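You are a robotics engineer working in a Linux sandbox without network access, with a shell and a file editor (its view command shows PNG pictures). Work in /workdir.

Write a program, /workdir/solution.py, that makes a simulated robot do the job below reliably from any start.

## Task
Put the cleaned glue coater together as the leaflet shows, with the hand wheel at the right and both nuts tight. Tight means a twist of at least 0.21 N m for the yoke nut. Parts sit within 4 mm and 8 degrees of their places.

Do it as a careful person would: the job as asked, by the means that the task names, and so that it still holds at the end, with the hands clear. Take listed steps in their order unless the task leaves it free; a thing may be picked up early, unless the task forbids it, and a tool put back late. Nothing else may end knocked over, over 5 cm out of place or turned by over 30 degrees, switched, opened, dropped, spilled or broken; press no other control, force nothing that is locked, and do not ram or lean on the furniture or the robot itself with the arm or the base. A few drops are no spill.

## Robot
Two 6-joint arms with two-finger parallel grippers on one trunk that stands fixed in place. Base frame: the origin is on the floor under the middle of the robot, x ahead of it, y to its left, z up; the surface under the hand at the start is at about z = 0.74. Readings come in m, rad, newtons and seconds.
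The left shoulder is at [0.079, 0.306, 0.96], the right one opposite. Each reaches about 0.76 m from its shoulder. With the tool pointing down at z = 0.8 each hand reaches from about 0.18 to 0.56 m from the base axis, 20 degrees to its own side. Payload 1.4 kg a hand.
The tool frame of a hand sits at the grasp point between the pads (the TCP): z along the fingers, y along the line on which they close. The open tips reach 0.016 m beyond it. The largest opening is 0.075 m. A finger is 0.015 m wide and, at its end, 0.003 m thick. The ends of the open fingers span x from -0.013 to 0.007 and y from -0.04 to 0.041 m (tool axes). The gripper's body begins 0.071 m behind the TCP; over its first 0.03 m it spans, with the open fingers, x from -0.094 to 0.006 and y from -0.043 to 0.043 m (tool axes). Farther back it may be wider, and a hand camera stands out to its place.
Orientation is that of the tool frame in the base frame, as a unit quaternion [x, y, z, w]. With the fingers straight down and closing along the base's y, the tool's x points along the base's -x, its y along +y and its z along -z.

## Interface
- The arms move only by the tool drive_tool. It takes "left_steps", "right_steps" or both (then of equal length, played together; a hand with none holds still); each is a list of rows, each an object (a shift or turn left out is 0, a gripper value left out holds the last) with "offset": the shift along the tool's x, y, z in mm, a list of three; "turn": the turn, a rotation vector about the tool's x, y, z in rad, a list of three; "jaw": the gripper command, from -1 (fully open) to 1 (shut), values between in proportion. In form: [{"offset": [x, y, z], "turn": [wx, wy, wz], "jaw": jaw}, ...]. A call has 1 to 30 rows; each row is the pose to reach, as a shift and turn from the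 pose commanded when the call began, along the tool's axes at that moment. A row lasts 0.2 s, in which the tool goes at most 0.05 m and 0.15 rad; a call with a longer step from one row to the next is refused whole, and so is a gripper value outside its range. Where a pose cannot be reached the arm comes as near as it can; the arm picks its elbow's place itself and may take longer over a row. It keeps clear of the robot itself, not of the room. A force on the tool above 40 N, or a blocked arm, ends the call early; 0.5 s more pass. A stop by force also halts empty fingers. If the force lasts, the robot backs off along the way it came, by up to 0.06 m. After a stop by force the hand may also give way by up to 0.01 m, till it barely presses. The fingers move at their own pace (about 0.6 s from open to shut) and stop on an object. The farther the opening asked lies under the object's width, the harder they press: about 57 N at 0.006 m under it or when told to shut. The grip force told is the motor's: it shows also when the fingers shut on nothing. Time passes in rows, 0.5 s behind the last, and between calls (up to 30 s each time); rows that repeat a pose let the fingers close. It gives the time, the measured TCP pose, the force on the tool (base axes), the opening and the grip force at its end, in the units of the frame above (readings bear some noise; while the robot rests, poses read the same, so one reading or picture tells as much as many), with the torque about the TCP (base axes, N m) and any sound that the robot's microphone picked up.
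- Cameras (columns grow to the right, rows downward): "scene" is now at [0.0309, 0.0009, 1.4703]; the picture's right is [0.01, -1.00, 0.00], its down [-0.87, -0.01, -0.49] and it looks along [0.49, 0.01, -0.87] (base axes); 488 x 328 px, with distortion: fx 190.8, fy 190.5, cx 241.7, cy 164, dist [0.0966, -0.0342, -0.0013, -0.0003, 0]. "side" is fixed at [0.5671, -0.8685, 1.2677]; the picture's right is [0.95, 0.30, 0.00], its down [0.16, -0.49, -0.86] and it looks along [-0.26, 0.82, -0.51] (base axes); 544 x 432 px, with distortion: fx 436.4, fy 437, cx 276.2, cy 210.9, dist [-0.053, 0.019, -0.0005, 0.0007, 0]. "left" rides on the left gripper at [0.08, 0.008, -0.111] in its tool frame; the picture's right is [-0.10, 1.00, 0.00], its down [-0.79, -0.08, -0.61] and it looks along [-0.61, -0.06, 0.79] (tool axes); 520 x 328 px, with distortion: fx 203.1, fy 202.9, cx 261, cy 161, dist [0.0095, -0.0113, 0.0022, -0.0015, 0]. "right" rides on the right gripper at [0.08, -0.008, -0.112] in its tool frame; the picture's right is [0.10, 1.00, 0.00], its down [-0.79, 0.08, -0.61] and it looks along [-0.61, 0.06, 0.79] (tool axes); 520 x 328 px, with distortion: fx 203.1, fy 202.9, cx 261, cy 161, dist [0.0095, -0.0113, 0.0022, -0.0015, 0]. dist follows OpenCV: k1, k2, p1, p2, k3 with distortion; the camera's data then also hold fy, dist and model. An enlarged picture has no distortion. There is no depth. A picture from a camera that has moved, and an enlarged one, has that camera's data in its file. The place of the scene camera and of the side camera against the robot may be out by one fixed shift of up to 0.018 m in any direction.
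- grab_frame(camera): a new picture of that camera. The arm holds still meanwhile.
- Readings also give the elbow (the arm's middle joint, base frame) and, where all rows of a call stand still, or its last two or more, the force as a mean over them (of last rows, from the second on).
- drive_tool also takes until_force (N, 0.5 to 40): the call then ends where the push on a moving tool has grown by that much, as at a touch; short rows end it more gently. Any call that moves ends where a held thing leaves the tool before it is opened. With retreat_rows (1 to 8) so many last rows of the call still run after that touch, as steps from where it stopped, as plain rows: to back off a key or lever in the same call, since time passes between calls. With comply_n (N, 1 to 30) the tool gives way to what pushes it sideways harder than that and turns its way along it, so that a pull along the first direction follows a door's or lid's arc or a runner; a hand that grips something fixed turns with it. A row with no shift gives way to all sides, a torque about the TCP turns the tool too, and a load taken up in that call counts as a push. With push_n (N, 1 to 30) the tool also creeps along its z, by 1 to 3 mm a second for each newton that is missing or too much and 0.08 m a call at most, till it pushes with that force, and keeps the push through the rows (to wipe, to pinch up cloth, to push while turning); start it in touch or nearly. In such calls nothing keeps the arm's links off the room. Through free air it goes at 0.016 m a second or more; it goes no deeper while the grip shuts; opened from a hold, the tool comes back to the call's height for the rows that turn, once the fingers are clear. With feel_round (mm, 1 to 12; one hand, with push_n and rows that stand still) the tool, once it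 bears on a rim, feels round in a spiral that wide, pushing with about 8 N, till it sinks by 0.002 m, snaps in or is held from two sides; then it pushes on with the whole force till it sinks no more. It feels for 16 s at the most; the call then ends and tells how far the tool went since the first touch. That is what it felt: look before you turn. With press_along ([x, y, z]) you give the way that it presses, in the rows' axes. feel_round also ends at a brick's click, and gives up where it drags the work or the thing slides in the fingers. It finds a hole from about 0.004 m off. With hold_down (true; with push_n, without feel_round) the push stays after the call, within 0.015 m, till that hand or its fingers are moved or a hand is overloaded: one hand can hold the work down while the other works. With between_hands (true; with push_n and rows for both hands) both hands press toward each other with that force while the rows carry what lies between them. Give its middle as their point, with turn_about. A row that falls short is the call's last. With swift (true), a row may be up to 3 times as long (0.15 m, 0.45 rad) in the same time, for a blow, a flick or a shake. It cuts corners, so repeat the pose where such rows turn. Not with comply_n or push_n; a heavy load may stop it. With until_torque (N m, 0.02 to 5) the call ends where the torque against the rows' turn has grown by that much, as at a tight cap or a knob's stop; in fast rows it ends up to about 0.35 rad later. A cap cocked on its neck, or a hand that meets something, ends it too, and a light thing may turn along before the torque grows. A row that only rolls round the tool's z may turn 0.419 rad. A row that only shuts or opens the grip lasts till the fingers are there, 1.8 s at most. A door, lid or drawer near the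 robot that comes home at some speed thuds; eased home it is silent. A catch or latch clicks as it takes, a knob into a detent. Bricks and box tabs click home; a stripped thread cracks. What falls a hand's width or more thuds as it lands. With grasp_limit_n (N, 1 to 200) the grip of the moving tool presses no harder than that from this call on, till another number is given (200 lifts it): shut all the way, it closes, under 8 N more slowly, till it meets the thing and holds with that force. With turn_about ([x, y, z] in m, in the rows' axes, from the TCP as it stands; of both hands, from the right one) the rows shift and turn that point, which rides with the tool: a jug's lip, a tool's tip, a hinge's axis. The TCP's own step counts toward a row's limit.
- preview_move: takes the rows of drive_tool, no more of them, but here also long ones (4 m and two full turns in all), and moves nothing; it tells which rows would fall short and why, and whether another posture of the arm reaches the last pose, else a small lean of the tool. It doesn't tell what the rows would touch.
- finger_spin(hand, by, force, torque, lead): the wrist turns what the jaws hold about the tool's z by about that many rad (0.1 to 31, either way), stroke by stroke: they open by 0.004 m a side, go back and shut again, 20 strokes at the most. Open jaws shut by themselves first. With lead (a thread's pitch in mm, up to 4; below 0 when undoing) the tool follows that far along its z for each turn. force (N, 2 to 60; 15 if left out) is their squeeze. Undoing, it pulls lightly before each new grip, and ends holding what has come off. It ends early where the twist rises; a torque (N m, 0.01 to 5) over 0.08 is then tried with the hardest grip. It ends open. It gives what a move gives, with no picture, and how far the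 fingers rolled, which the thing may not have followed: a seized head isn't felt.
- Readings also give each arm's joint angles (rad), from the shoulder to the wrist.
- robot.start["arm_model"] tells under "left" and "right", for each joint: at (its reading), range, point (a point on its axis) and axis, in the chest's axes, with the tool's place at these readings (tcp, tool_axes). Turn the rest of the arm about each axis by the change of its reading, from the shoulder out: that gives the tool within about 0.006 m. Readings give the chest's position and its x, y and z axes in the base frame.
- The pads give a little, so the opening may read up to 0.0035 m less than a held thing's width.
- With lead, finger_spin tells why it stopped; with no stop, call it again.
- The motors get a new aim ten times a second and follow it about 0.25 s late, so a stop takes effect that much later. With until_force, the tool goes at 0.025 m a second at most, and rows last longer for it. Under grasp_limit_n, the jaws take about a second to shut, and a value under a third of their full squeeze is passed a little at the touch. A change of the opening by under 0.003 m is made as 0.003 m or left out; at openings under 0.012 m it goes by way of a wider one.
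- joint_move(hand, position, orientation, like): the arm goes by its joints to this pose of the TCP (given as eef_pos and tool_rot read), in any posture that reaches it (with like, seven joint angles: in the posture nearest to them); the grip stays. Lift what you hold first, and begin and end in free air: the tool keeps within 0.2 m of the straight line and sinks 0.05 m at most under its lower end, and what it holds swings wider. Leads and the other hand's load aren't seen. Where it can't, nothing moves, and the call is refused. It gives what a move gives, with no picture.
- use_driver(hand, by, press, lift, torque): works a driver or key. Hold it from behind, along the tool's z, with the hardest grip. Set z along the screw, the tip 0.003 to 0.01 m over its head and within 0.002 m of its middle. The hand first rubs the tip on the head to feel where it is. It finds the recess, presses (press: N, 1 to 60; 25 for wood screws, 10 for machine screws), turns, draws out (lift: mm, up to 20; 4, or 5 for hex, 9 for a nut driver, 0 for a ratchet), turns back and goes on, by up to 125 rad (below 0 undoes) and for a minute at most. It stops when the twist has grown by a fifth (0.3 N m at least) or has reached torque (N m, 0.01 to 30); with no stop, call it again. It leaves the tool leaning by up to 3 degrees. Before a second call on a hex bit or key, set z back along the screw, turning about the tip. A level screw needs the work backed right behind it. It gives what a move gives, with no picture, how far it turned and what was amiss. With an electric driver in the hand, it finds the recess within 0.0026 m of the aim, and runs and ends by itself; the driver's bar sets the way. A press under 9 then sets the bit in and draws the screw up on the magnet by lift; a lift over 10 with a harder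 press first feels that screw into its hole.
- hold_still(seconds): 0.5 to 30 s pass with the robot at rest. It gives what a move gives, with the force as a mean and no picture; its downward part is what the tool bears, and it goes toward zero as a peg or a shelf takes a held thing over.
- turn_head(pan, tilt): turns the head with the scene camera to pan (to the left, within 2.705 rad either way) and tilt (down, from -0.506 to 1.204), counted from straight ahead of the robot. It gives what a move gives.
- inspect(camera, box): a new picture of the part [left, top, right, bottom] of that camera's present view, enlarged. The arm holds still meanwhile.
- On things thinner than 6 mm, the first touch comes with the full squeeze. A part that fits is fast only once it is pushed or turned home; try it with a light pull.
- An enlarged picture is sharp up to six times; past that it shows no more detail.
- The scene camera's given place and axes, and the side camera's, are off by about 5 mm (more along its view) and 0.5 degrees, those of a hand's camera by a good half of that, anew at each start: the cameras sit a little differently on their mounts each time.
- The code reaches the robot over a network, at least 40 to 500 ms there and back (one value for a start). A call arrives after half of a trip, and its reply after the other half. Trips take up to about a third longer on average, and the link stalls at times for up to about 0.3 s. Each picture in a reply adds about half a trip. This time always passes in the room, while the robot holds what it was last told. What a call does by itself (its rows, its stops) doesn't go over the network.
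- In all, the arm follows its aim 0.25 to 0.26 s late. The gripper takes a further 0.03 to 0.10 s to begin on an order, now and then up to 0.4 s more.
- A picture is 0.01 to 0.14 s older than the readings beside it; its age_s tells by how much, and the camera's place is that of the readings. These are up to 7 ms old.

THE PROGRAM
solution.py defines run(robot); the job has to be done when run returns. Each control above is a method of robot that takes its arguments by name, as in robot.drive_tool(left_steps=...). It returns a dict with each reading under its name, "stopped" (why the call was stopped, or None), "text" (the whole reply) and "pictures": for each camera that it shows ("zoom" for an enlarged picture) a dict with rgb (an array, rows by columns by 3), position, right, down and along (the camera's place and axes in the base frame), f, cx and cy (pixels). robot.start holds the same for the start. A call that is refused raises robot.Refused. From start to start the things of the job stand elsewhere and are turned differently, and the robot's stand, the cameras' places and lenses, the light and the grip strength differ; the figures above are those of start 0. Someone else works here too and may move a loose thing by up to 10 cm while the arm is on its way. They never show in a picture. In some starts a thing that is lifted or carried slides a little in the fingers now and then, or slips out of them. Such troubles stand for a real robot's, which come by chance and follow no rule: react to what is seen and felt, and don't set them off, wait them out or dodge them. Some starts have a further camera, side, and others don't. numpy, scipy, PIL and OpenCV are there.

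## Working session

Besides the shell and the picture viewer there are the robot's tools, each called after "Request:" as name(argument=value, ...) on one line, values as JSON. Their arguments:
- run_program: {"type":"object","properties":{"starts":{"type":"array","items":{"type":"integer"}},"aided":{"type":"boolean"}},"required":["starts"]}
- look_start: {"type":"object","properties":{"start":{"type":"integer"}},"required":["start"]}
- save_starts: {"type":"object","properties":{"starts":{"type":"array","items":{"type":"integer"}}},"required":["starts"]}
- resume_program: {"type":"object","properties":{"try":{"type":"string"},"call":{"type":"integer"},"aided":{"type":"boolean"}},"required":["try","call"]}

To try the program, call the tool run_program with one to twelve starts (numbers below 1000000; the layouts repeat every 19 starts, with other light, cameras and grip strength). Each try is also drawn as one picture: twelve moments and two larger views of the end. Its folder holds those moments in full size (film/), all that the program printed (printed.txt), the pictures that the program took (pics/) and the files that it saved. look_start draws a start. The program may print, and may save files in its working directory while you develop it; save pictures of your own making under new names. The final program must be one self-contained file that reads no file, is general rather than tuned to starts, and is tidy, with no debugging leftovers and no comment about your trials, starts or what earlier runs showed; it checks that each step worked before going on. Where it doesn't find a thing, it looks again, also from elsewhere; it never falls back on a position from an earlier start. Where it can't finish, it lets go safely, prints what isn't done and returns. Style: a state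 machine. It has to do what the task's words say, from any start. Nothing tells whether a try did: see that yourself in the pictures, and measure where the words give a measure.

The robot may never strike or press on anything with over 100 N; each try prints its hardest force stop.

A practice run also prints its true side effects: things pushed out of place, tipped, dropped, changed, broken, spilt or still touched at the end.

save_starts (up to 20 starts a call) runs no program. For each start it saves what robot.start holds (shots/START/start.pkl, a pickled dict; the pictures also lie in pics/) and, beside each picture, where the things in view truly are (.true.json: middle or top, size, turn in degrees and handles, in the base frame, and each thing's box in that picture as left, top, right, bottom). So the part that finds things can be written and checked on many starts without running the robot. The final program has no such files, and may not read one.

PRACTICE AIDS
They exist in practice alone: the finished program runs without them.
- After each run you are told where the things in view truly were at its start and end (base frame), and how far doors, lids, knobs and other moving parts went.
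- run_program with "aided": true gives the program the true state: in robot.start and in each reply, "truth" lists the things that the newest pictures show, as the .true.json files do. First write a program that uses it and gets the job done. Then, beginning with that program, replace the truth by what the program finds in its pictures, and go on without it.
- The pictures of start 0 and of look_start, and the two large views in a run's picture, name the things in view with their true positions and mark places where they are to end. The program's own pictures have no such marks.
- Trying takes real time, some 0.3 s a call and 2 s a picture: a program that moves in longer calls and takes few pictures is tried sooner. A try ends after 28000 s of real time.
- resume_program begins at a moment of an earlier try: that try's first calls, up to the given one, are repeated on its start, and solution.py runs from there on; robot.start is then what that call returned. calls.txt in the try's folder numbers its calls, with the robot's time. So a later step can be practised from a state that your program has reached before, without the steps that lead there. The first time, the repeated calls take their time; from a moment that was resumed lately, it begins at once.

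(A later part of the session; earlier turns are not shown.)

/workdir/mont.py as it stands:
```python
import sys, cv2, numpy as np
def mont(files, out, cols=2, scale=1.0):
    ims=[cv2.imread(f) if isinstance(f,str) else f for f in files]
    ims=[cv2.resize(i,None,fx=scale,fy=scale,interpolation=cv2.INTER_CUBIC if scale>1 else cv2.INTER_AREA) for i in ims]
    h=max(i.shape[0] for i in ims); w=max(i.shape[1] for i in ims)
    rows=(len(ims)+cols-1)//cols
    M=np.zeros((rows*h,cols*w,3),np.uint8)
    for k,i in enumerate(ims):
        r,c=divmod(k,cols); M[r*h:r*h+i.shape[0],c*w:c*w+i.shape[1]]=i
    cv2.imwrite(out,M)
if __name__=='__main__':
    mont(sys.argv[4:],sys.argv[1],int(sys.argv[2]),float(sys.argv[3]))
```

View /workdir/v/a.png

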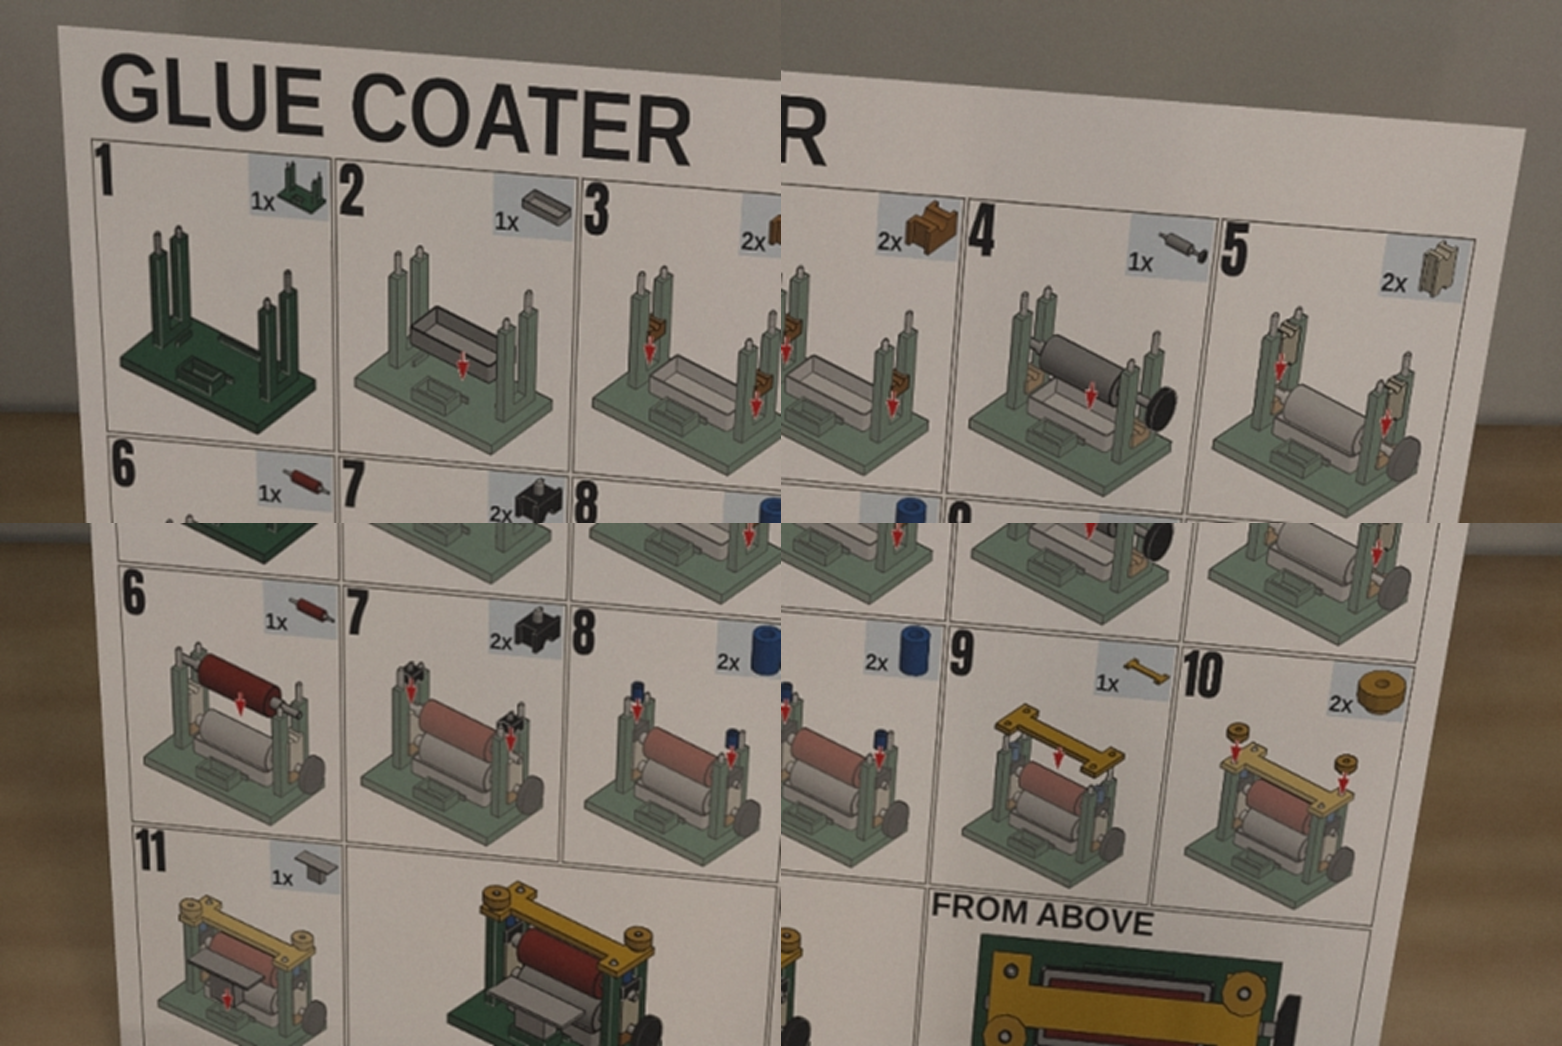

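View /workdir/v/b.png

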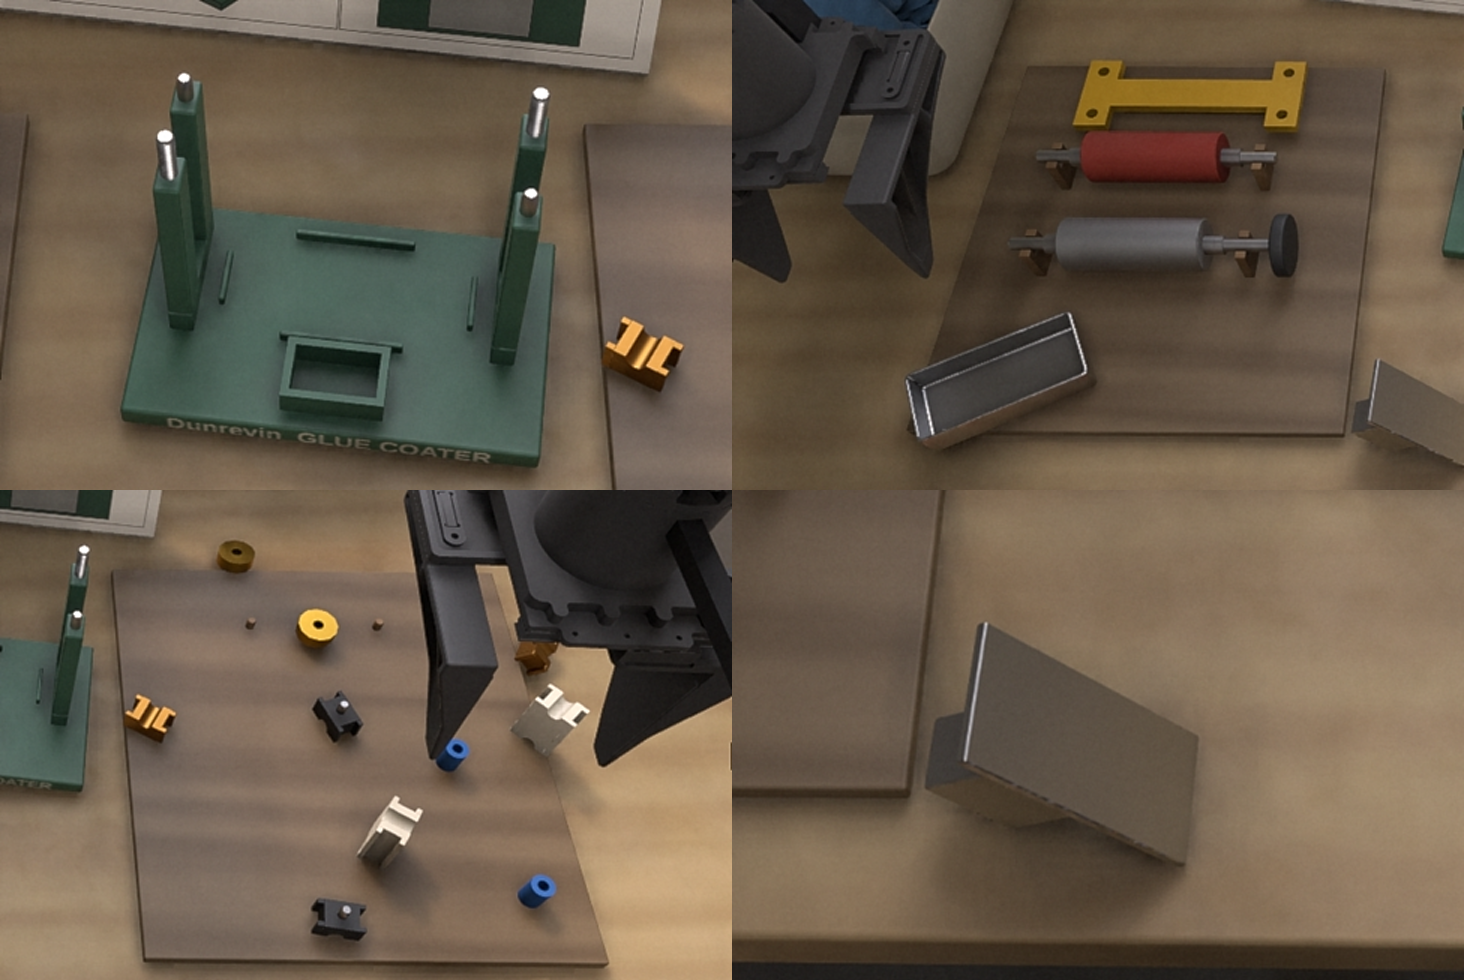

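View /workdir/v/c.png

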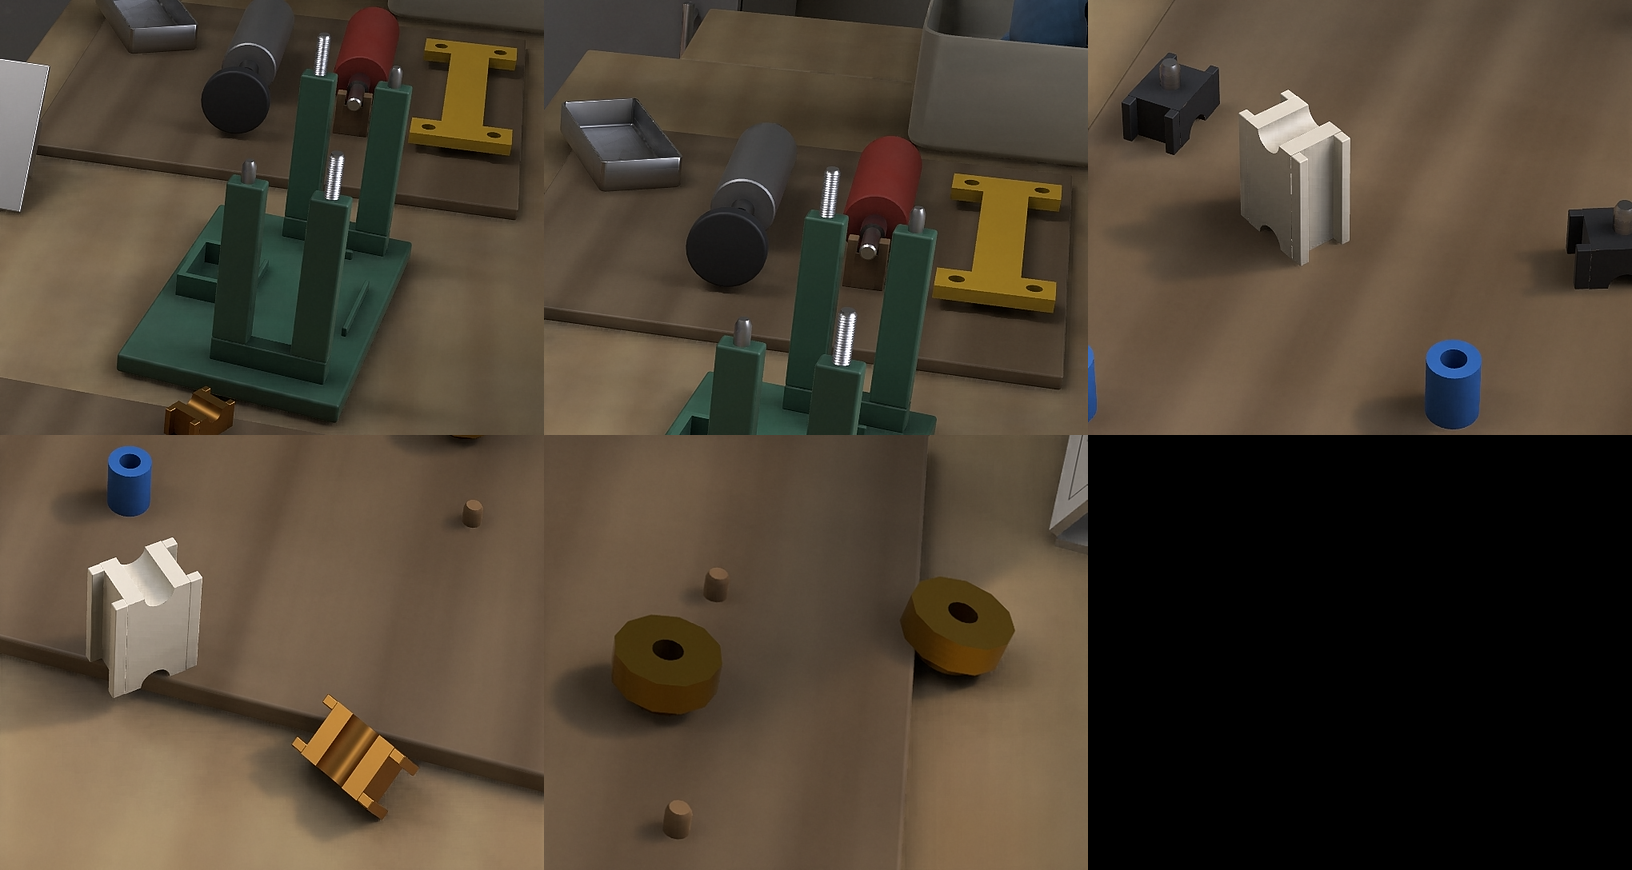

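```bash
cd /workdir; cat > summ.py <<'EOF'
import json,glob,pickle,numpy as np
for s in range(19):
    th={}
    allt=[]
    for f in glob.glob(f'shots/{s}/pics/*.true.json'):
        for t in json.load(open(f))['things']:
            key=(t['name'],tuple(t['centre']))
            th[key]=t
    st=pickle.load(open(f'shots/{s}/start.pkl','rb'))
    print('== start',s,len(th),list(st['pictures'].keys()),st['chest position'],st['head pan, tilt'],st['left_eef_pos'],st['right_eef_pos'])
    print('; '.join(f"{t['name'][:8]} {t['centre'][0]:.3f},{t['centre'][1]:.3f},{t['centre'][2]:.3f} y{t['yaw']:.0f}"+(f" T{t['tilt']}" if t['tilt'] else '') for k,t in sorted(th.items())))
EOF
python3 summ.py; python3 - <<'EOF'
import cv2,sys
sys.path.insert(0,'/workdir')
from mont import mont
ims=[cv2.imread(f'/workdir/shots/{s}/pics/000_scene.png')[20:230,70:420] for s in range(19)]
mont(ims,'/workdir/v/a.png',4,1.25)
EOF
```

```text
== start 0 16 ['scene', 'right', 'left', 'side'] [-0.0003, 0.0, 0.9599] [0.012, 1.054] [0.3037, 0.3911, 0.9711] [0.2958, -0.2611, 1.0231]
coater f 0.490,-0.004,0.814 y-97; feed tab 0.293,0.121,0.769 y88 T55; glue tro 0.324,0.408,0.760 y-63; lower be 0.472,-0.147,0.757 y149; lower be 0.541,-0.454,0.752 y-121 T35; middle b 0.372,-0.301,0.770 y-124; middle b 0.466,-0.435,0.770 y-47; rubber r 0.508,0.329,0.777 y-90 T9; spring s 0.335,-0.398,0.759 y-100; spring s 0.442,-0.364,0.759 y-99; steel ro 0.428,0.317,0.777 y-90 T9; upper be 0.314,-0.261,0.761 y171; upper be 0.476,-0.287,0.761 y-69; yoke 0.583,0.319,0.761 y-90; yoke nut 0.555,-0.283,0.757 y-125; yoke nut 0.633,-0.232,0.749 y88 T9
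== start 1 16 ['scene', 'right', 'left', 'side'] [0.0001, -0.0, 0.9599] [0.216, 1.042] [0.2861, 0.4262, 0.9708] [0.2956, -0.1511, 1.0272]
coater f 0.485,0.103,0.814 y-90; feed tab 0.318,0.332,0.773 y-179; glue tro 0.308,0.561,0.760 y125 T8; lower be 0.317,-0.335,0.757 y0; lower be 0.424,-0.083,0.757 y20; middle b 0.329,-0.285,0.770 y-101; middle b 0.387,-0.323,0.770 y-173; rubber r 0.506,0.415,0.777 y-90 T9; spring s 0.467,-0.287,0.759 y23; spring s 0.487,-0.346,0.759 y164; steel ro 0.426,0.404,0.777 y-90 T9; upper be 0.316,-0.210,0.761 y-119; upper be 0.426,-0.225,0.761 y-113; yoke 0.580,0.405,0.761 y-90; yoke nut 0.575,-0.252,0.757 y157; yoke nut 0.779,-0.187,0.748 y-57
== start 2 16 ['scene', 'right', 'left', 'side'] [-0.0001, -0.0, 0.96] [-0.021, 1.049] [0.2964, 0.4008, 0.9709] [0.3007, -0.254, 0.9732]
coater f 0.505,0.025,0.814 y-94; feed tab 0.321,0.262,0.773 y-124; glue tro 0.314,0.438,0.760 y-52; lower be 0.370,-0.286,0.757 y170; lower be 0.454,-0.107,0.750 y114 T90; middle b 0.376,-0.475,0.756 y28 T90; middle b 0.424,-0.245,0.770 y-76; rubber r 0.506,0.315,0.777 y-90 T9; spring s 0.359,-0.232,0.759 y-166; spring s 0.508,-0.273,0.759 y-54; steel ro 0.426,0.304,0.777 y-90 T9; upper be 0.418,-0.418,0.761 y86; upper be 0.460,-0.372,0.761 y-10; yoke 0.580,0.305,0.761 y-90; yoke nut 0.618,-0.379,0.757 y162; yoke nut 0.700,-0.329,0.748 y146
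== start 3 16 ['scene', 'right', 'left', 'side'] [-0.0, -0.0, 0.9601] [0.232, 1.105] [0.2883, 0.4225, 0.9726] [0.3317, -0.212, 0.9745]
coater f 0.537,0.065,0.814 y80; feed tab 0.360,0.261,0.773 y-122; glue tro 0.385,0.437,0.760 y-91; lower be 0.351,-0.303,0.757 y-178; lower be 0.487,-0.122,0.757 y71; middle b 0.345,-0.216,0.770 y65; middle b 0.452,-0.184,0.770 y-153; rubber r 0.559,0.368,0.777 y-91 T9; spring s 0.439,-0.297,0.759 y8; spring s 0.482,-0.332,0.759 y-93; steel ro 0.479,0.359,0.777 y-91 T9; upper be 0.546,-0.197,0.761 y151; upper be 0.563,-0.273,0.761 y113; yoke 0.633,0.357,0.761 y-91; yoke nut 0.748,-0.216,0.748 y156; yoke nut 0.759,-0.305,0.748 y-104
== start 4 16 ['scene', 'right', 'left', 'side'] [-0.0, 0.0001, 0.9598] [0.33, 1.031] [0.2531, 0.1032, 1.0269] [0.3406, -0.1999, 0.9745]
coater f 0.477,0.113,0.814 y121; feed tab 0.306,0.324,0.773 y-139; glue tro 0.312,0.540,0.760 y-111; lower be 0.359,-0.144,0.757 y-159; lower be 0.460,-0.083,0.757 y-132; middle b 0.304,-0.310,0.770 y28; middle b 0.392,-0.222,0.770 y-179; rubber r 0.506,0.415,0.777 y-90 T9; spring s 0.407,-0.275,0.759 y50; spring s 0.428,-0.320,0.759 y76; steel ro 0.426,0.404,0.777 y-90 T9; upper be 0.330,-0.193,0.761 y97; upper be 0.527,-0.198,0.761 y16; yoke 0.580,0.405,0.761 y-90; yoke nut 0.593,-0.251,0.757 y-134; yoke nut 0.637,-0.307,0.752 y-71 T47
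== start 5 16 ['scene', 'right', 'left', 'side'] [0.0001, 0.0, 0.96] [0.079, 0.986] [0.3175, 0.1099, 0.9739] [0.3294, -0.2159, 0.9732]
coater f 0.508,0.062,0.814 y-103; feed tab 0.361,0.292,0.773 y8; glue tro 0.380,0.430,0.760 y-90; lower be 0.546,-0.096,0.757 y-118; lower be 0.571,-0.383,0.757 y-97; middle b 0.365,-0.268,0.770 y43; middle b 0.471,-0.365,0.770 y-38; rubber r 0.556,0.365,0.777 y-90 T9; spring s 0.344,-0.137,0.759 y-39; spring s 0.558,-0.259,0.759 y-38; steel ro 0.476,0.354,0.777 y-90 T9; upper be 0.392,-0.368,0.761 y-24; upper be 0.447,-0.278,0.761 y119; yoke 0.630,0.355,0.761 y-90; yoke nut 0.681,-0.172,0.752 y-71 T51; yoke nut 0.761,-0.206,0.748 y-145
== start 6 16 ['scene', 'right', 'left', 'side'] [-0.0001, 0.0, 0.9599] [0.208, 1.03] [0.2969, 0.4014, 0.9729] [0.3284, -0.2169, 0.9751]
coater f 0.544,0.006,0.814 y14; feed tab 0.375,0.158,0.773 y145; glue tro 0.359,0.468,0.756 y-135 T5; lower be 0.329,-0.244,0.757 y-38; lower be 0.519,-0.205,0.757 y-41; middle b 0.396,-0.206,0.770 y50; middle b 0.624,-0.432,0.770 y127; rubber r 0.558,0.294,0.777 y-84 T9; spring s 0.382,-0.249,0.759 y-114; spring s 0.459,-0.337,0.759 y-61; steel ro 0.479,0.275,0.777 y-84 T9; upper be 0.329,-0.363,0.761 y-144; upper be 0.539,-0.379,0.761 y27; yoke 0.633,0.292,0.761 y-84; yoke nut 0.608,-0.378,0.757 y-156; yoke nut 0.638,-0.205,0.757 y-82
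== start 7 16 ['scene', 'right', 'left', 'side'] [0.0002, 0.0, 0.96] [0.185, 1.002] [0.2745, 0.4454, 0.971] [0.338, -0.2026, 0.9735]
coater f 0.474,0.114,0.814 y-80; feed tab 0.339,0.209,0.757 y-150 T77; glue tro 0.318,0.427,0.760 y7; lower be 0.380,-0.323,0.757 y33; lower be 0.439,-0.112,0.757 y-31; middle b 0.310,-0.329,0.770 y-108; middle b 0.498,-0.335,0.770 y-70; rubber r 0.506,0.415,0.777 y-90 T9; spring s 0.279,-0.097,0.750 y-30; spring s 0.414,-0.184,0.759 y10; steel ro 0.426,0.404,0.777 y-90 T9; upper be 0.303,-0.187,0.761 y-1; upper be 0.498,-0.180,0.761 y-143; yoke 0.580,0.405,0.761 y-90; yoke nut 0.602,-0.298,0.757 y-104; yoke nut 0.613,-0.171,0.757 y49
== start 8 16 ['scene', 'right', 'left', 'side'] [0.0001, -0.0, 0.9597] [0.099, 0.883] [0.289, 0.4161, 0.971] [0.2264, -0.5033, 1.0308]
coater f 0.559,-0.006,0.814 y150; feed tab 0.393,0.189,0.773 y86; glue tro 0.430,0.380,0.760 y-90; lower be 0.409,-0.183,0.757 y-167; lower be 0.545,-0.149,0.757 y67; middle b 0.517,-0.258,0.770 y-113; middle b 0.563,-0.468,0.750 y-102 T90; rubber r 0.606,0.315,0.777 y-90 T9; spring s 0.401,-0.231,0.759 y-88; spring s 0.609,-0.312,0.759 y89; steel ro 0.526,0.304,0.777 y-90 T9; upper be 0.421,-0.383,0.761 y135; upper be 0.506,-0.363,0.761 y174; yoke 0.680,0.305,0.761 y-90; yoke nut 0.687,-0.215,0.757 y-64; yoke nut 0.768,-0.301,0.748 y-73
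== start 9 16 ['scene', 'right', 'left', 'side'] [0.0001, 0.0001, 0.9601] [0.009, 1.002] [0.3036, 0.3877, 0.9695] [0.2801, -0.2778, 0.9734]
coater f 0.466,0.019,0.814 y-95; feed tab 0.325,0.250,0.773 y83; glue tro 0.322,0.409,0.760 y-58; lower be 0.366,-0.353,0.757 y-158; lower be 0.435,-0.170,0.757 y-72; middle b 0.328,-0.201,0.770 y133; middle b 0.565,-0.487,0.750 y70 T90; rubber r 0.506,0.315,0.777 y-90 T9; spring s 0.278,-0.393,0.750 y-124; spring s 0.518,-0.409,0.759 y14; steel ro 0.426,0.304,0.777 y-90 T9; upper be 0.426,-0.347,0.761 y-44; upper be 0.483,-0.453,0.758 y4 T25; yoke 0.580,0.305,0.761 y-90; yoke nut 0.687,-0.290,0.748 y162; yoke nut 0.756,-0.363,0.748 y-100
== start 10 16 ['scene', 'right', 'left', 'side'] [-0.0001, -0.0001, 0.96] [0.002, 1.025] [0.2831, 0.4274, 0.9989] [0.2338, -0.4938, 1.0057]
coater f 0.508,0.060,0.814 y-83; feed tab 0.396,0.259,0.773 y60; glue tro 0.365,0.421,0.760 y-115; lower be 0.455,-0.169,0.757 y-55; lower be 0.538,-0.085,0.757 y-40; middle b 0.342,-0.203,0.770 y-4; middle b 0.515,-0.195,0.770 y-90; rubber r 0.557,0.390,0.777 y-88 T9; spring s 0.533,-0.402,0.747 y-16 T90; spring s 0.584,-0.329,0.759 y-106; steel ro 0.478,0.376,0.777 y-88 T9; upper be 0.384,-0.294,0.761 y-49; upper be 0.492,-0.301,0.761 y-125; yoke 0.632,0.383,0.761 y-88; yoke nut 0.575,-0.209,0.757 y-125; yoke nut 0.657,-0.229,0.757 y-9
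== start 11 16 ['scene', 'right', 'left', 'side'] [0.0, 0.0001, 0.9602] [0.307, 1.0] [0.2954, 0.1534, 0.9744] [0.2593, -0.4682, 0.9731]
coater f 0.499,0.113,0.814 y-1; feed tab 0.301,0.294,0.773 y98; glue tro 0.324,0.551,0.757 y3 T13; lower be 0.300,-0.164,0.757 y-178; lower be 0.439,-0.076,0.757 y-44; middle b 0.331,-0.331,0.770 y-35; middle b 0.588,-0.322,0.770 y36; rubber r 0.510,0.393,0.777 y-90 T9; spring s 0.289,-0.075,0.759 y-49; spring s 0.475,-0.231,0.759 y-135; steel ro 0.430,0.382,0.777 y-90 T9; upper be 0.396,-0.348,0.759 y128 T28; upper be 0.419,-0.253,0.761 y-153; yoke 0.584,0.383,0.761 y-90; yoke nut 0.538,-0.195,0.757 y30; yoke nut 0.705,-0.155,0.748 y88
== start 12 16 ['scene', 'right', 'left', 'side'] [0.0002, -0.0, 0.9601] [0.108, 0.99] [0.2919, 0.4117, 0.9715] [0.2813, -0.1784, 0.997]
coater f 0.555,0.015,0.814 y-90; feed tab 0.370,0.126,0.769 y102 T55; glue tro 0.374,0.444,0.760 y104; lower be 0.525,-0.154,0.757 y110; lower be 0.531,-0.430,0.757 y99; middle b 0.343,-0.199,0.770 y53; middle b 0.366,-0.341,0.770 y-151; rubber r 0.559,0.340,0.777 y-87 T9; spring s 0.466,-0.243,0.759 y-39; spring s 0.524,-0.326,0.759 y-128; steel ro 0.480,0.325,0.777 y-87 T9; upper be 0.417,-0.232,0.761 y85; upper be 0.480,-0.316,0.761 y72; yoke 0.634,0.334,0.761 y-87; yoke nut 0.634,-0.177,0.757 y-10; yoke nut 0.641,-0.233,0.757 y18
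== start 13 16 ['scene', 'right', 'left', 'side'] [-0.0001, -0.0001, 0.9601] [0.101, 0.929] [0.2997, 0.4038, 0.9735] [0.3235, -0.2798, 0.9742]
coater f 0.567,0.008,0.814 y-173; feed tab 0.429,0.200,0.773 y-108; glue tro 0.407,0.406,0.760 y-87; lower be 0.524,-0.144,0.757 y5; lower be 0.549,-0.232,0.757 y138; middle b 0.405,-0.263,0.770 y120; middle b 0.406,-0.349,0.770 y166; rubber r 0.610,0.325,0.777 y-85 T9; spring s 0.466,-0.405,0.759 y99; spring s 0.503,-0.281,0.759 y-93; steel ro 0.531,0.307,0.777 y-85 T9; upper be 0.410,-0.405,0.761 y-173; upper be 0.584,-0.398,0.761 y-38; yoke 0.685,0.321,0.761 y-85; yoke nut 0.685,-0.231,0.757 y65; yoke nut 0.708,-0.375,0.757 y-101
== start 14 16 ['scene', 'right', 'left', 'side'] [-0.0, 0.0001, 0.96] [0.126, 1.035] [0.2708, 0.034, 0.9766] [0.2282, -0.4994, 1.0116]
coater f 0.541,0.049,0.814 y-16; feed tab 0.394,0.156,0.757 y-176 T77; glue tro 0.392,0.521,0.758 y169 T11; lower be 0.355,-0.142,0.757 y-10; lower be 0.481,-0.131,0.757 y6; middle b 0.341,-0.226,0.770 y-7; middle b 0.373,-0.310,0.770 y69; rubber r 0.558,0.361,0.777 y-91 T9; spring s 0.571,-0.272,0.759 y21; spring s 0.597,-0.400,0.750 y136; steel ro 0.478,0.352,0.777 y-91 T9; upper be 0.453,-0.289,0.761 y140; upper be 0.510,-0.415,0.750 y67 T90; yoke 0.632,0.349,0.761 y-91; yoke nut 0.598,-0.335,0.757 y18; yoke nut 0.726,-0.182,0.748 y148
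== start 15 16 ['scene', 'right', 'left', 'side'] [0.0001, -0.0, 0.96] [0.227, 1.004] [0.2844, 0.4295, 0.9907] [0.3436, -0.2409, 0.9744]
coater f 0.550,0.053,0.814 y156; feed tab 0.346,0.266,0.773 y-120; glue tro 0.367,0.510,0.760 y166; lower be 0.393,-0.227,0.757 y133; lower be 0.488,-0.157,0.757 y123; middle b 0.332,-0.217,0.770 y155; middle b 0.608,-0.377,0.770 y140; rubber r 0.557,0.366,0.777 y-91 T9; spring s 0.337,-0.142,0.759 y-48; spring s 0.496,-0.304,0.759 y-116; steel ro 0.477,0.357,0.777 y-91 T9; upper be 0.461,-0.359,0.761 y7; upper be 0.490,-0.215,0.761 y1; yoke 0.631,0.355,0.761 y-91; yoke nut 0.607,-0.202,0.757 y86; yoke nut 0.639,-0.253,0.757 y-39
== start 16 16 ['scene', 'right', 'left', 'side'] [0.0, -0.0, 0.9598] [-0.045, 0.948] [0.2884, 0.4253, 0.9719] [0.3149, -0.2375, 0.9747]
coater f 0.563,0.014,0.814 y-149; feed tab 0.411,0.222,0.773 y-173; glue tro 0.430,0.380,0.760 y-90; lower be 0.509,-0.174,0.757 y14; lower be 0.565,-0.175,0.757 y-90; middle b 0.440,-0.475,0.756 y-179 T90; middle b 0.444,-0.308,0.770 y93; rubber r 0.606,0.315,0.777 y-90 T9; spring s 0.436,-0.173,0.759 y100; spring s 0.509,-0.318,0.759 y-64; steel ro 0.526,0.304,0.777 y-90 T9; upper be 0.455,-0.268,0.761 y62; upper be 0.539,-0.410,0.761 y58; yoke 0.680,0.305,0.761 y-90; yoke nut 0.626,-0.228,0.757 y-97; yoke nut 0.793,-0.265,0.748 y136
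== start 17 16 ['scene', 'right', 'left', 'side'] [-0.0002, 0.0001, 0.96] [0.033, 0.988] [0.2998, 0.4052, 0.9721] [0.2837, -0.274, 0.9744]
coater f 0.584,-0.003,0.814 y161; feed tab 0.388,0.152,0.773 y-69; glue tro 0.438,0.386,0.760 y76; lower be 0.521,-0.411,0.757 y-5; lower be 0.564,-0.204,0.757 y52; middle b 0.522,-0.263,0.770 y-132; middle b 0.576,-0.259,0.770 y-88; rubber r 0.612,0.291,0.777 y-95 T9; spring s 0.397,-0.261,0.759 y113; spring s 0.575,-0.351,0.759 y5; steel ro 0.531,0.287,0.777 y-95 T9; upper be 0.390,-0.355,0.761 y-86; upper be 0.517,-0.371,0.761 y-100; yoke 0.685,0.274,0.761 y-95; yoke nut 0.639,-0.199,0.757 y-148; yoke nut 0.774,-0.288,0.748 y75
== start 18 16 ['scene', 'right', 'left', 'side'] [0.0002, 0.0002, 0.96] [0.106, 0.965] [0.2955, 0.4042, 0.969] [0.3256, -0.2897, 0.9736]
coater f 0.556,0.047,0.814 y-99; feed tab 0.371,0.203,0.773 y-100; glue tro 0.371,0.407,0.760 y38; lower be 0.517,-0.394,0.755 y-128 T28; lower be 0.534,-0.098,0.757 y-82; middle b 0.430,-0.201,0.770 y-146; middle b 0.473,-0.202,0.770 y-174; rubber r 0.556,0.365,0.777 y-90 T9; spring s 0.339,-0.399,0.750 y-92; spring s 0.507,-0.298,0.759 y-138; steel ro 0.476,0.354,0.777 y-90 T9; upper be 0.368,-0.175,0.761 y-98; upper be 0.492,-0.251,0.761 y147; yoke 0.630,0.355,0.761 y-90; yoke nut 0.601,-0.232,0.757 y117; yoke nut 0.611,-0.356,0.757 y-125
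```

View /workdir/v/a.png

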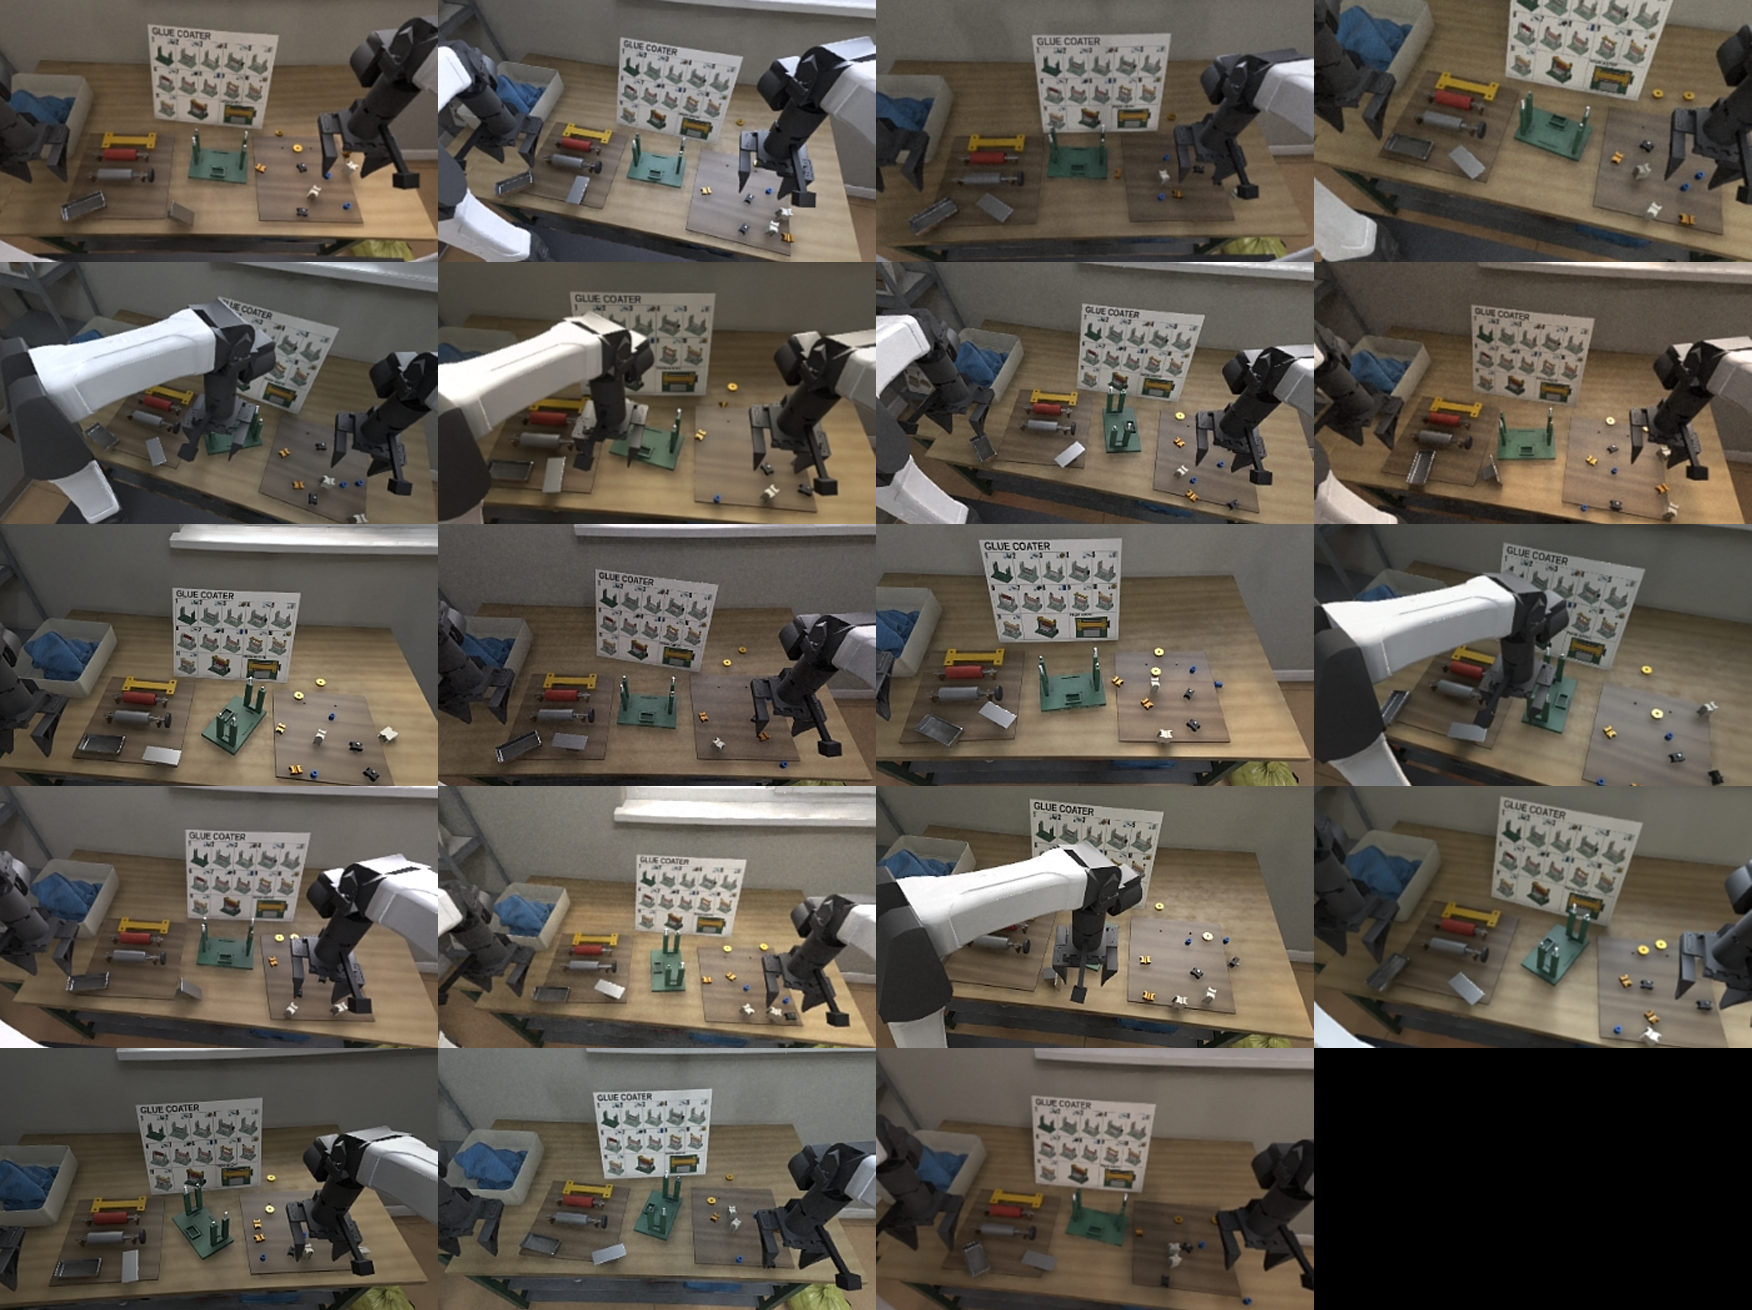

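```bash
cd /workdir; python3 -m pip list 2>/dev/null; python3 --version; which gcc g++ cc clang; free -g; df -h /workdir /tmp; lscpu | grep -E "Model name|Flags" | cut -c1-300
python3 - <<'EOF'
import pickle,numpy as np
from scipy.spatial.transform import Rotation as R
np.set_printoptions(precision=4,suppress=True,linewidth=150)
for s in (0,4,8):
  st=pickle.load(open(f'shots/{s}/start.pkl','rb'))
  for h in ('left','right'):
    m=st['arm_model'][h]
    idx=[0,1,3,4,5,6]
    P=np.array(m['point'])[idx];A=np.array(m['axis'])[idx];q=np.array(m['at'])[idx]
    q0=np.array([0,0,np.pi/2,0,np.pi/2,0])
    T=np.eye(4);Ps=[];As=[]
    for i in range(6):
        Ps.append(T[:3,:3]@P[i]+T[:3,3]);As.append(T[:3,:3]@A[i])
        r=R.from_rotvec(A[i]/np.linalg.norm(A[i])*(q0[i]-q[i])).as_matrix()
        E=np.eye(4);E[:3,:3]=r;E[:3,3]=P[i]-r@P[i];T=T@E
    print(s,h);print(np.c_[np.array(Ps),np.array(As)]);print('tcp',T[:3,:3]@m['tcp']+T[:3,3]);print((T[:3,:3]@np.array(m['tool_axes']).T).T.ravel())
  print({k:{kk:vv for kk,vv in v.items() if kk in('f','cx','cy','position')} for k,v in st['pictures'].items()}, st['pictures']['left'].keys(), st['pictures']['left']['rgb'].shape, st['pictures']['scene']['rgb'].shape)
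EOF
```

```text
Python 3.13.15
               total        used        free      shared  buff/cache   available
Mem:               3           0           3           0           0           3
Swap:              0           0           0
Filesystem      Size  Used Avail Use% Mounted on
/dev/vda        252G  1.4G   80G   2% /
/dev/vda        252G  1.4G   80G   2% /
0 left
[[ 0.06    0.3    -0.0409  0.      0.     -1.    ]
 [ 0.08    0.3    -0.      0.      1.      0.    ]
 [ 0.08    0.3     0.264   0.      1.     -0.    ]
 [ 0.325   0.3     0.324   0.      1.     -0.    ]
 [ 0.399   0.3     0.3635  0.0001  0.      1.    ]
 [ 0.4343  0.3001  0.324  -1.     -0.      0.0002]]
tcp [0.5653 0.3    0.28  ]
[-0.0001 -0.     -1.0001 -0.      1.     -0.0001  1.      0.     -0.0002]
0 right
[[ 0.06   -0.3    -0.0409  0.      0.      1.    ]
 [ 0.08   -0.3     0.      0.      1.      0.    ]
 [ 0.08   -0.3     0.264   0.      1.      0.    ]
 [ 0.325  -0.3     0.324   0.      1.      0.    ]
 [ 0.3991 -0.3     0.3635  0.0001 -0.     -1.    ]
 [ 0.4343 -0.3     0.324   1.     -0.      0.    ]]
tcp [ 0.5654 -0.3     0.2799]
[ 0.0001  0.0001 -1.      0.      1.      0.0001  1.     -0.      0.    ]
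{'scene': {'position': array([0.0309, 0.0009, 1.4703]), 'f': 190.8, 'cx': 241.7, 'cy': 164.0}, 'right': {'position': array([ 0.2168, -0.2717,  1.1356]), 'f': 203.1, 'cx': 261.0, 'cy': 161.0}, 'left': {'position': array([0.2259, 0.3982, 1.0839]), 'f': 203.1, 'cx': 261.0, 'cy': 161.0}, 'side': {'position': array([ 0.5671, -0.8685,  1.2677]), 'f': 436.4, 'cx': 276.2, 'cy': 210.9}} dict_keys(['position', 'right', 'down', 'along', 'f', 'cx', 'cy', 'fy', 'dist', 'model', 'age_s', 'rgb']) (328, 520, 3) (328, 488, 3)
4 left
[[ 0.06    0.3    -0.0409  0.      0.     -1.    ]
 [ 0.08    0.3     0.     -0.      0.9999  0.    ]
 [ 0.08    0.3     0.264  -0.      0.9999 -0.    ]
 [ 0.3249  0.3     0.324  -0.      0.9999 -0.    ]
 [ 0.3989  0.3     0.3635 -0.     -0.      0.9999]
 [ 0.4342  0.3     0.324  -1.      0.     -0.    ]]
tcp [0.5652 0.3    0.28  ]
[-0.      0.0001 -1.      0.      1.      0.0001  1.     -0.      0.    ]
4 right
[[ 0.06   -0.3    -0.0409  0.      0.      1.    ]
 [ 0.08   -0.3     0.     -0.0001  1.      0.    ]
 [ 0.08   -0.3     0.264  -0.0001  1.     -0.    ]
 [ 0.325  -0.3     0.324  -0.0001  1.     -0.    ]
 [ 0.399  -0.3     0.3634 -0.0001 -0.     -1.    ]
 [ 0.4343 -0.3     0.324   1.      0.0002 -0.0001]]
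tcp [ 0.5652 -0.2999  0.2799]
[-0.     -0.     -1.     -0.0002  1.     -0.      1.      0.0002 -0.0001]
{'scene': {'position': array([0.0285, 0.0255, 1.4722]), 'f': 182.7, 'cx': 241.7, 'cy': 164.0}, 'right': {'position': array([ 0.2587, -0.2087,  1.087 ]), 'f': 203.1, 'cx': 261.0, 'cy': 161.0}, 'left': {'position': array([0.1733, 0.1111, 1.1389]), 'f': 203.1, 'cx': 261.0, 'cy': 161.0}, 'side': {'position': array([-0.0688,  0.9118,  1.1624]), 'f': 503.0, 'cx': 276.2, 'cy': 210.9}} dict_keys(['position', 'right', 'down', 'along', 'f', 'cx', 'cy', 'fy', 'dist', 'model', 'age_s', 'rgb']) (328, 520, 3) (328, 488, 3)
8 left
[[ 0.06    0.3    -0.0409  0.      0.     -1.    ]
 [ 0.08    0.3     0.      0.      1.      0.    ]
 [ 0.08    0.3     0.264   0.      1.     -0.    ]
 [ 0.325   0.3     0.324   0.      1.     -0.    ]
 [ 0.3989  0.3     0.3635 -0.0002  0.0001  1.    ]
 [ 0.4343  0.3     0.3241 -1.     -0.     -0.0002]]
tcp [0.5652 0.3    0.28  ]
[ 0.0001  0.0001 -1.      0.      1.      0.      1.      0.      0.0002]
8 right
[[ 0.06   -0.3    -0.0409  0.      0.      1.    ]
 [ 0.08   -0.2999  0.     -0.      1.      0.    ]
 [ 0.08   -0.2999  0.264  -0.      1.      0.    ]
 [ 0.3251 -0.3     0.324  -0.      1.      0.    ]
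 [ 0.3991 -0.3     0.3635 -0.     -0.     -1.    ]
 [ 0.4344 -0.3     0.3239  1.      0.0001 -0.    ]]
tcp [ 0.5653 -0.3     0.2799]
[-0.      0.     -1.     -0.0001  1.     -0.      1.      0.0001 -0.    ]
{'scene': {'position': array([0.0437, 0.0089, 1.4847]), 'f': 216.4, 'cx': 241.7, 'cy': 164.0}, 'right': {'position': array([ 0.1467, -0.5069,  1.1426]), 'f': 203.1, 'cx': 261.0, 'cy': 161.0}, 'left': {'position': array([0.2112, 0.4233, 1.0847]), 'f': 203.1, 'cx': 261.0, 'cy': 161.0}, 'side': {'position': array([-0.0216, -1.2169,  1.1541]), 'f': 556.3, 'cx': 276.2, 'cy': 210.9}} dict_keys(['position', 'right', 'down', 'along', 'f', 'cx', 'cy', 'fy', 'dist', 'model', 'age_s', 'rgb']) (328, 520, 3) (328, 488, 3)which: no gcc in (/usr/local/sbin:/usr/local/bin:/usr/sbin:/usr/bin:/sbin:/bin)
which: no g++ in (/usr/local/sbin:/usr/local/bin:/usr/sbin:/usr/bin:/sbin:/bin)
which: no cc in (/usr/local/sbin:/usr/local/bin:/usr/sbin:/usr/bin:/sbin:/bin)
which: no clang in (/usr/local/sbin:/usr/local/bin:/usr/sbin:/usr/bin:/sbin:/bin)
bash: lscpu: command not found
```

```bash
cd /workdir; cat > kin.py <<'EOF'
import numpy as np
from scipy.spatial.transform import Rotation as Rot
SIDE={'right':1.0,'left':-1.0}
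LO=np.array([-2.583,-1.536,0.035,-1.536,0.035,-2.059]); HI=np.array([3.019,2.059,3.054,1.536,3.107,2.059])
def rx(a): c,s=np.cos(a),np.sin(a); return np.array([[1,0,0],[0,c,-s],[0,s,c]])
def ry(a): c,s=np.cos(a),np.sin(a); return np.array([[c,0,s],[0,1,0],[-s,0,c]])
def rz(a): c,s=np.cos(a),np.sin(a); return np.array([[c,-s,0],[s,c,0],[0,0,1]])
def pose(R=np.eye(3),p=(0,0,0)):
    T=np.eye(4);T[:3,:3]=R;T[:3,3]=p;return T
def inv(T):
    return pose(T[:3,:3].T,-T[:3,:3].T@T[:3,3])
def fk(h,q):
    s=SIDE[h]
    T=pose(rz(s*q[0]),(0.06,-0.3*s,0.96))@pose(ry(q[1]),(0.02,0,0))@pose(ry(q[2]-np.pi/2),(0,0,0.264))@pose(ry(q[3]),(0.245,0,0.06))
    T=T@pose(rz(-s*(q[4]-np.pi/2)),(0.074,0,0))@pose(rx(s*q[5]))@pose(ry(np.pi/2),(0.1663,0,-0.044))
    return T
def ik(h,T):
    s=SIDE[h]
    W=T[:3,3]-0.1663*T[:3,2]-0.044*T[:3,0]-np.array([0.06,-0.3*s,0.96])
    a=np.arctan2(W[1],W[0]); M=rz(-a)@T[:3,:3]@ry(-np.pi/2)
    yaw=np.arcsin(np.clip(M[1,0],-1,1)); pitch=np.arctan2(-M[2,0],M[0,0]); roll=np.arctan2(-M[1,2],M[1,1])
    u=np.hypot(W[0],W[1])-0.02-0.074*np.cos(pitch); v=W[2]+0.074*np.sin(pitch)
    l1,l2=0.264,np.hypot(0.245,0.06); d=np.hypot(u,v)
    c=(d*d-l1*l1-l2*l2)/(2*l1*l2)
    if abs(c)>1: return None
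    e=np.arccos(c)
    q2=np.arctan2(u,v)-np.arctan2(l2*np.sin(e),l1+l2*np.cos(e))
    q3=e+np.arctan2(0.06,0.245)
    q=np.array([s*a,q2,q3,pitch-q2-q3+np.pi/2,np.pi/2-s*yaw,s*roll])
    return q
def ok(q,m=0.0): return q is not None and np.all(q>LO+m) and np.all(q<HI-m)
def tool(p,yaw=0,tilt=0,roll=0):
    return pose(rz(yaw)@ry(-tilt)@np.diag([-1.,1,-1])@rz(roll),p)
if __name__=='__main__':
    import pickle
    for s in (0,4,8):
        st=pickle.load(open(f'shots/{s}/start.pkl','rb'))
        for h in SIDE:
            q=np.array(st[h+'_joint angles'])[[0,1,3,4,5,6]]
            T=fk(h,q); print(T[:3,3]-st[h+'_eef_pos'],(Rot.from_matrix(T[:3,:3])*Rot.from_quat(st[h+'_tool_rot']).inv()).magnitude(),np.abs(ik(h,T)-q).max())
    for z in (0.755,0.8,0.89):
      for roll in (0,90,115):
        out=[]
        for t in range(0,91,10):
            best=0
            for r in np.arange(0.2,0.8,0.002):
                if ok(ik('right',tool((0.06+r,-0.3,z),0,np.radians(t),np.radians(roll))),0.02): best=r
            out.append(round(best,3))
        print(z,roll,*out)
EOF
python3 kin.py
```

```text
[-6.73298148e-05  6.59044935e-05  1.09249210e-05] 0.0019662758571428584 1.3322676295501878e-15
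[-0.00029679  0.0002724  -0.00034381] 0.0011827929333179984 4.440892098500626e-16
[ 7.98587364e-05 -1.95387331e-04  4.52282712e-04] 0.0010062513175564292 2.220446049250313e-16
[-3.25219540e-04 -8.70339244e-05  3.34953901e-04] 0.0016492668801209576 1.5543122344752192e-15
[ 4.48254244e-04 -2.66007585e-05  7.92947022e-05] 0.002029565718270965 1.1102230246251565e-16
[-9.42110735e-05  1.59687449e-04  4.95479151e-04] 0.0026816191239461586 8.881784197001252e-16
0.755 0 0.49 0.532 0.574 0.616 0.656 0.69 0.72 0.74 0.75 0.75
0.755 90 0.532 0.574 0.616 0.654 0.688 0.716 0.734 0.744 0.744 0.732
0.755 115 0.552 0.594 0.634 0.67 0.702 0.726 0.742 0.746 0.74 0.724
0.8 0 0.484 0.526 0.57 0.612 0.654 0.69 0.722 0.744 0.758 0.762
0.8 90 0.528 0.57 0.612 0.652 0.688 0.718 0.74 0.754 0.756 0.748
0.8 115 0.546 0.588 0.63 0.668 0.702 0.73 0.748 0.758 0.756 0.742
0.89 0 0.456 0.504 0.546 0.592 0.636 0.678 0.714 0.744 0.764 0.774
0.89 90 0.498 0.548 0.592 0.634 0.676 0.71 0.74 0.76 0.77 0.77
0.89 115 0.518 0.568 0.612 0.654 0.692 0.726 0.75 0.766 0.772 0.766
```

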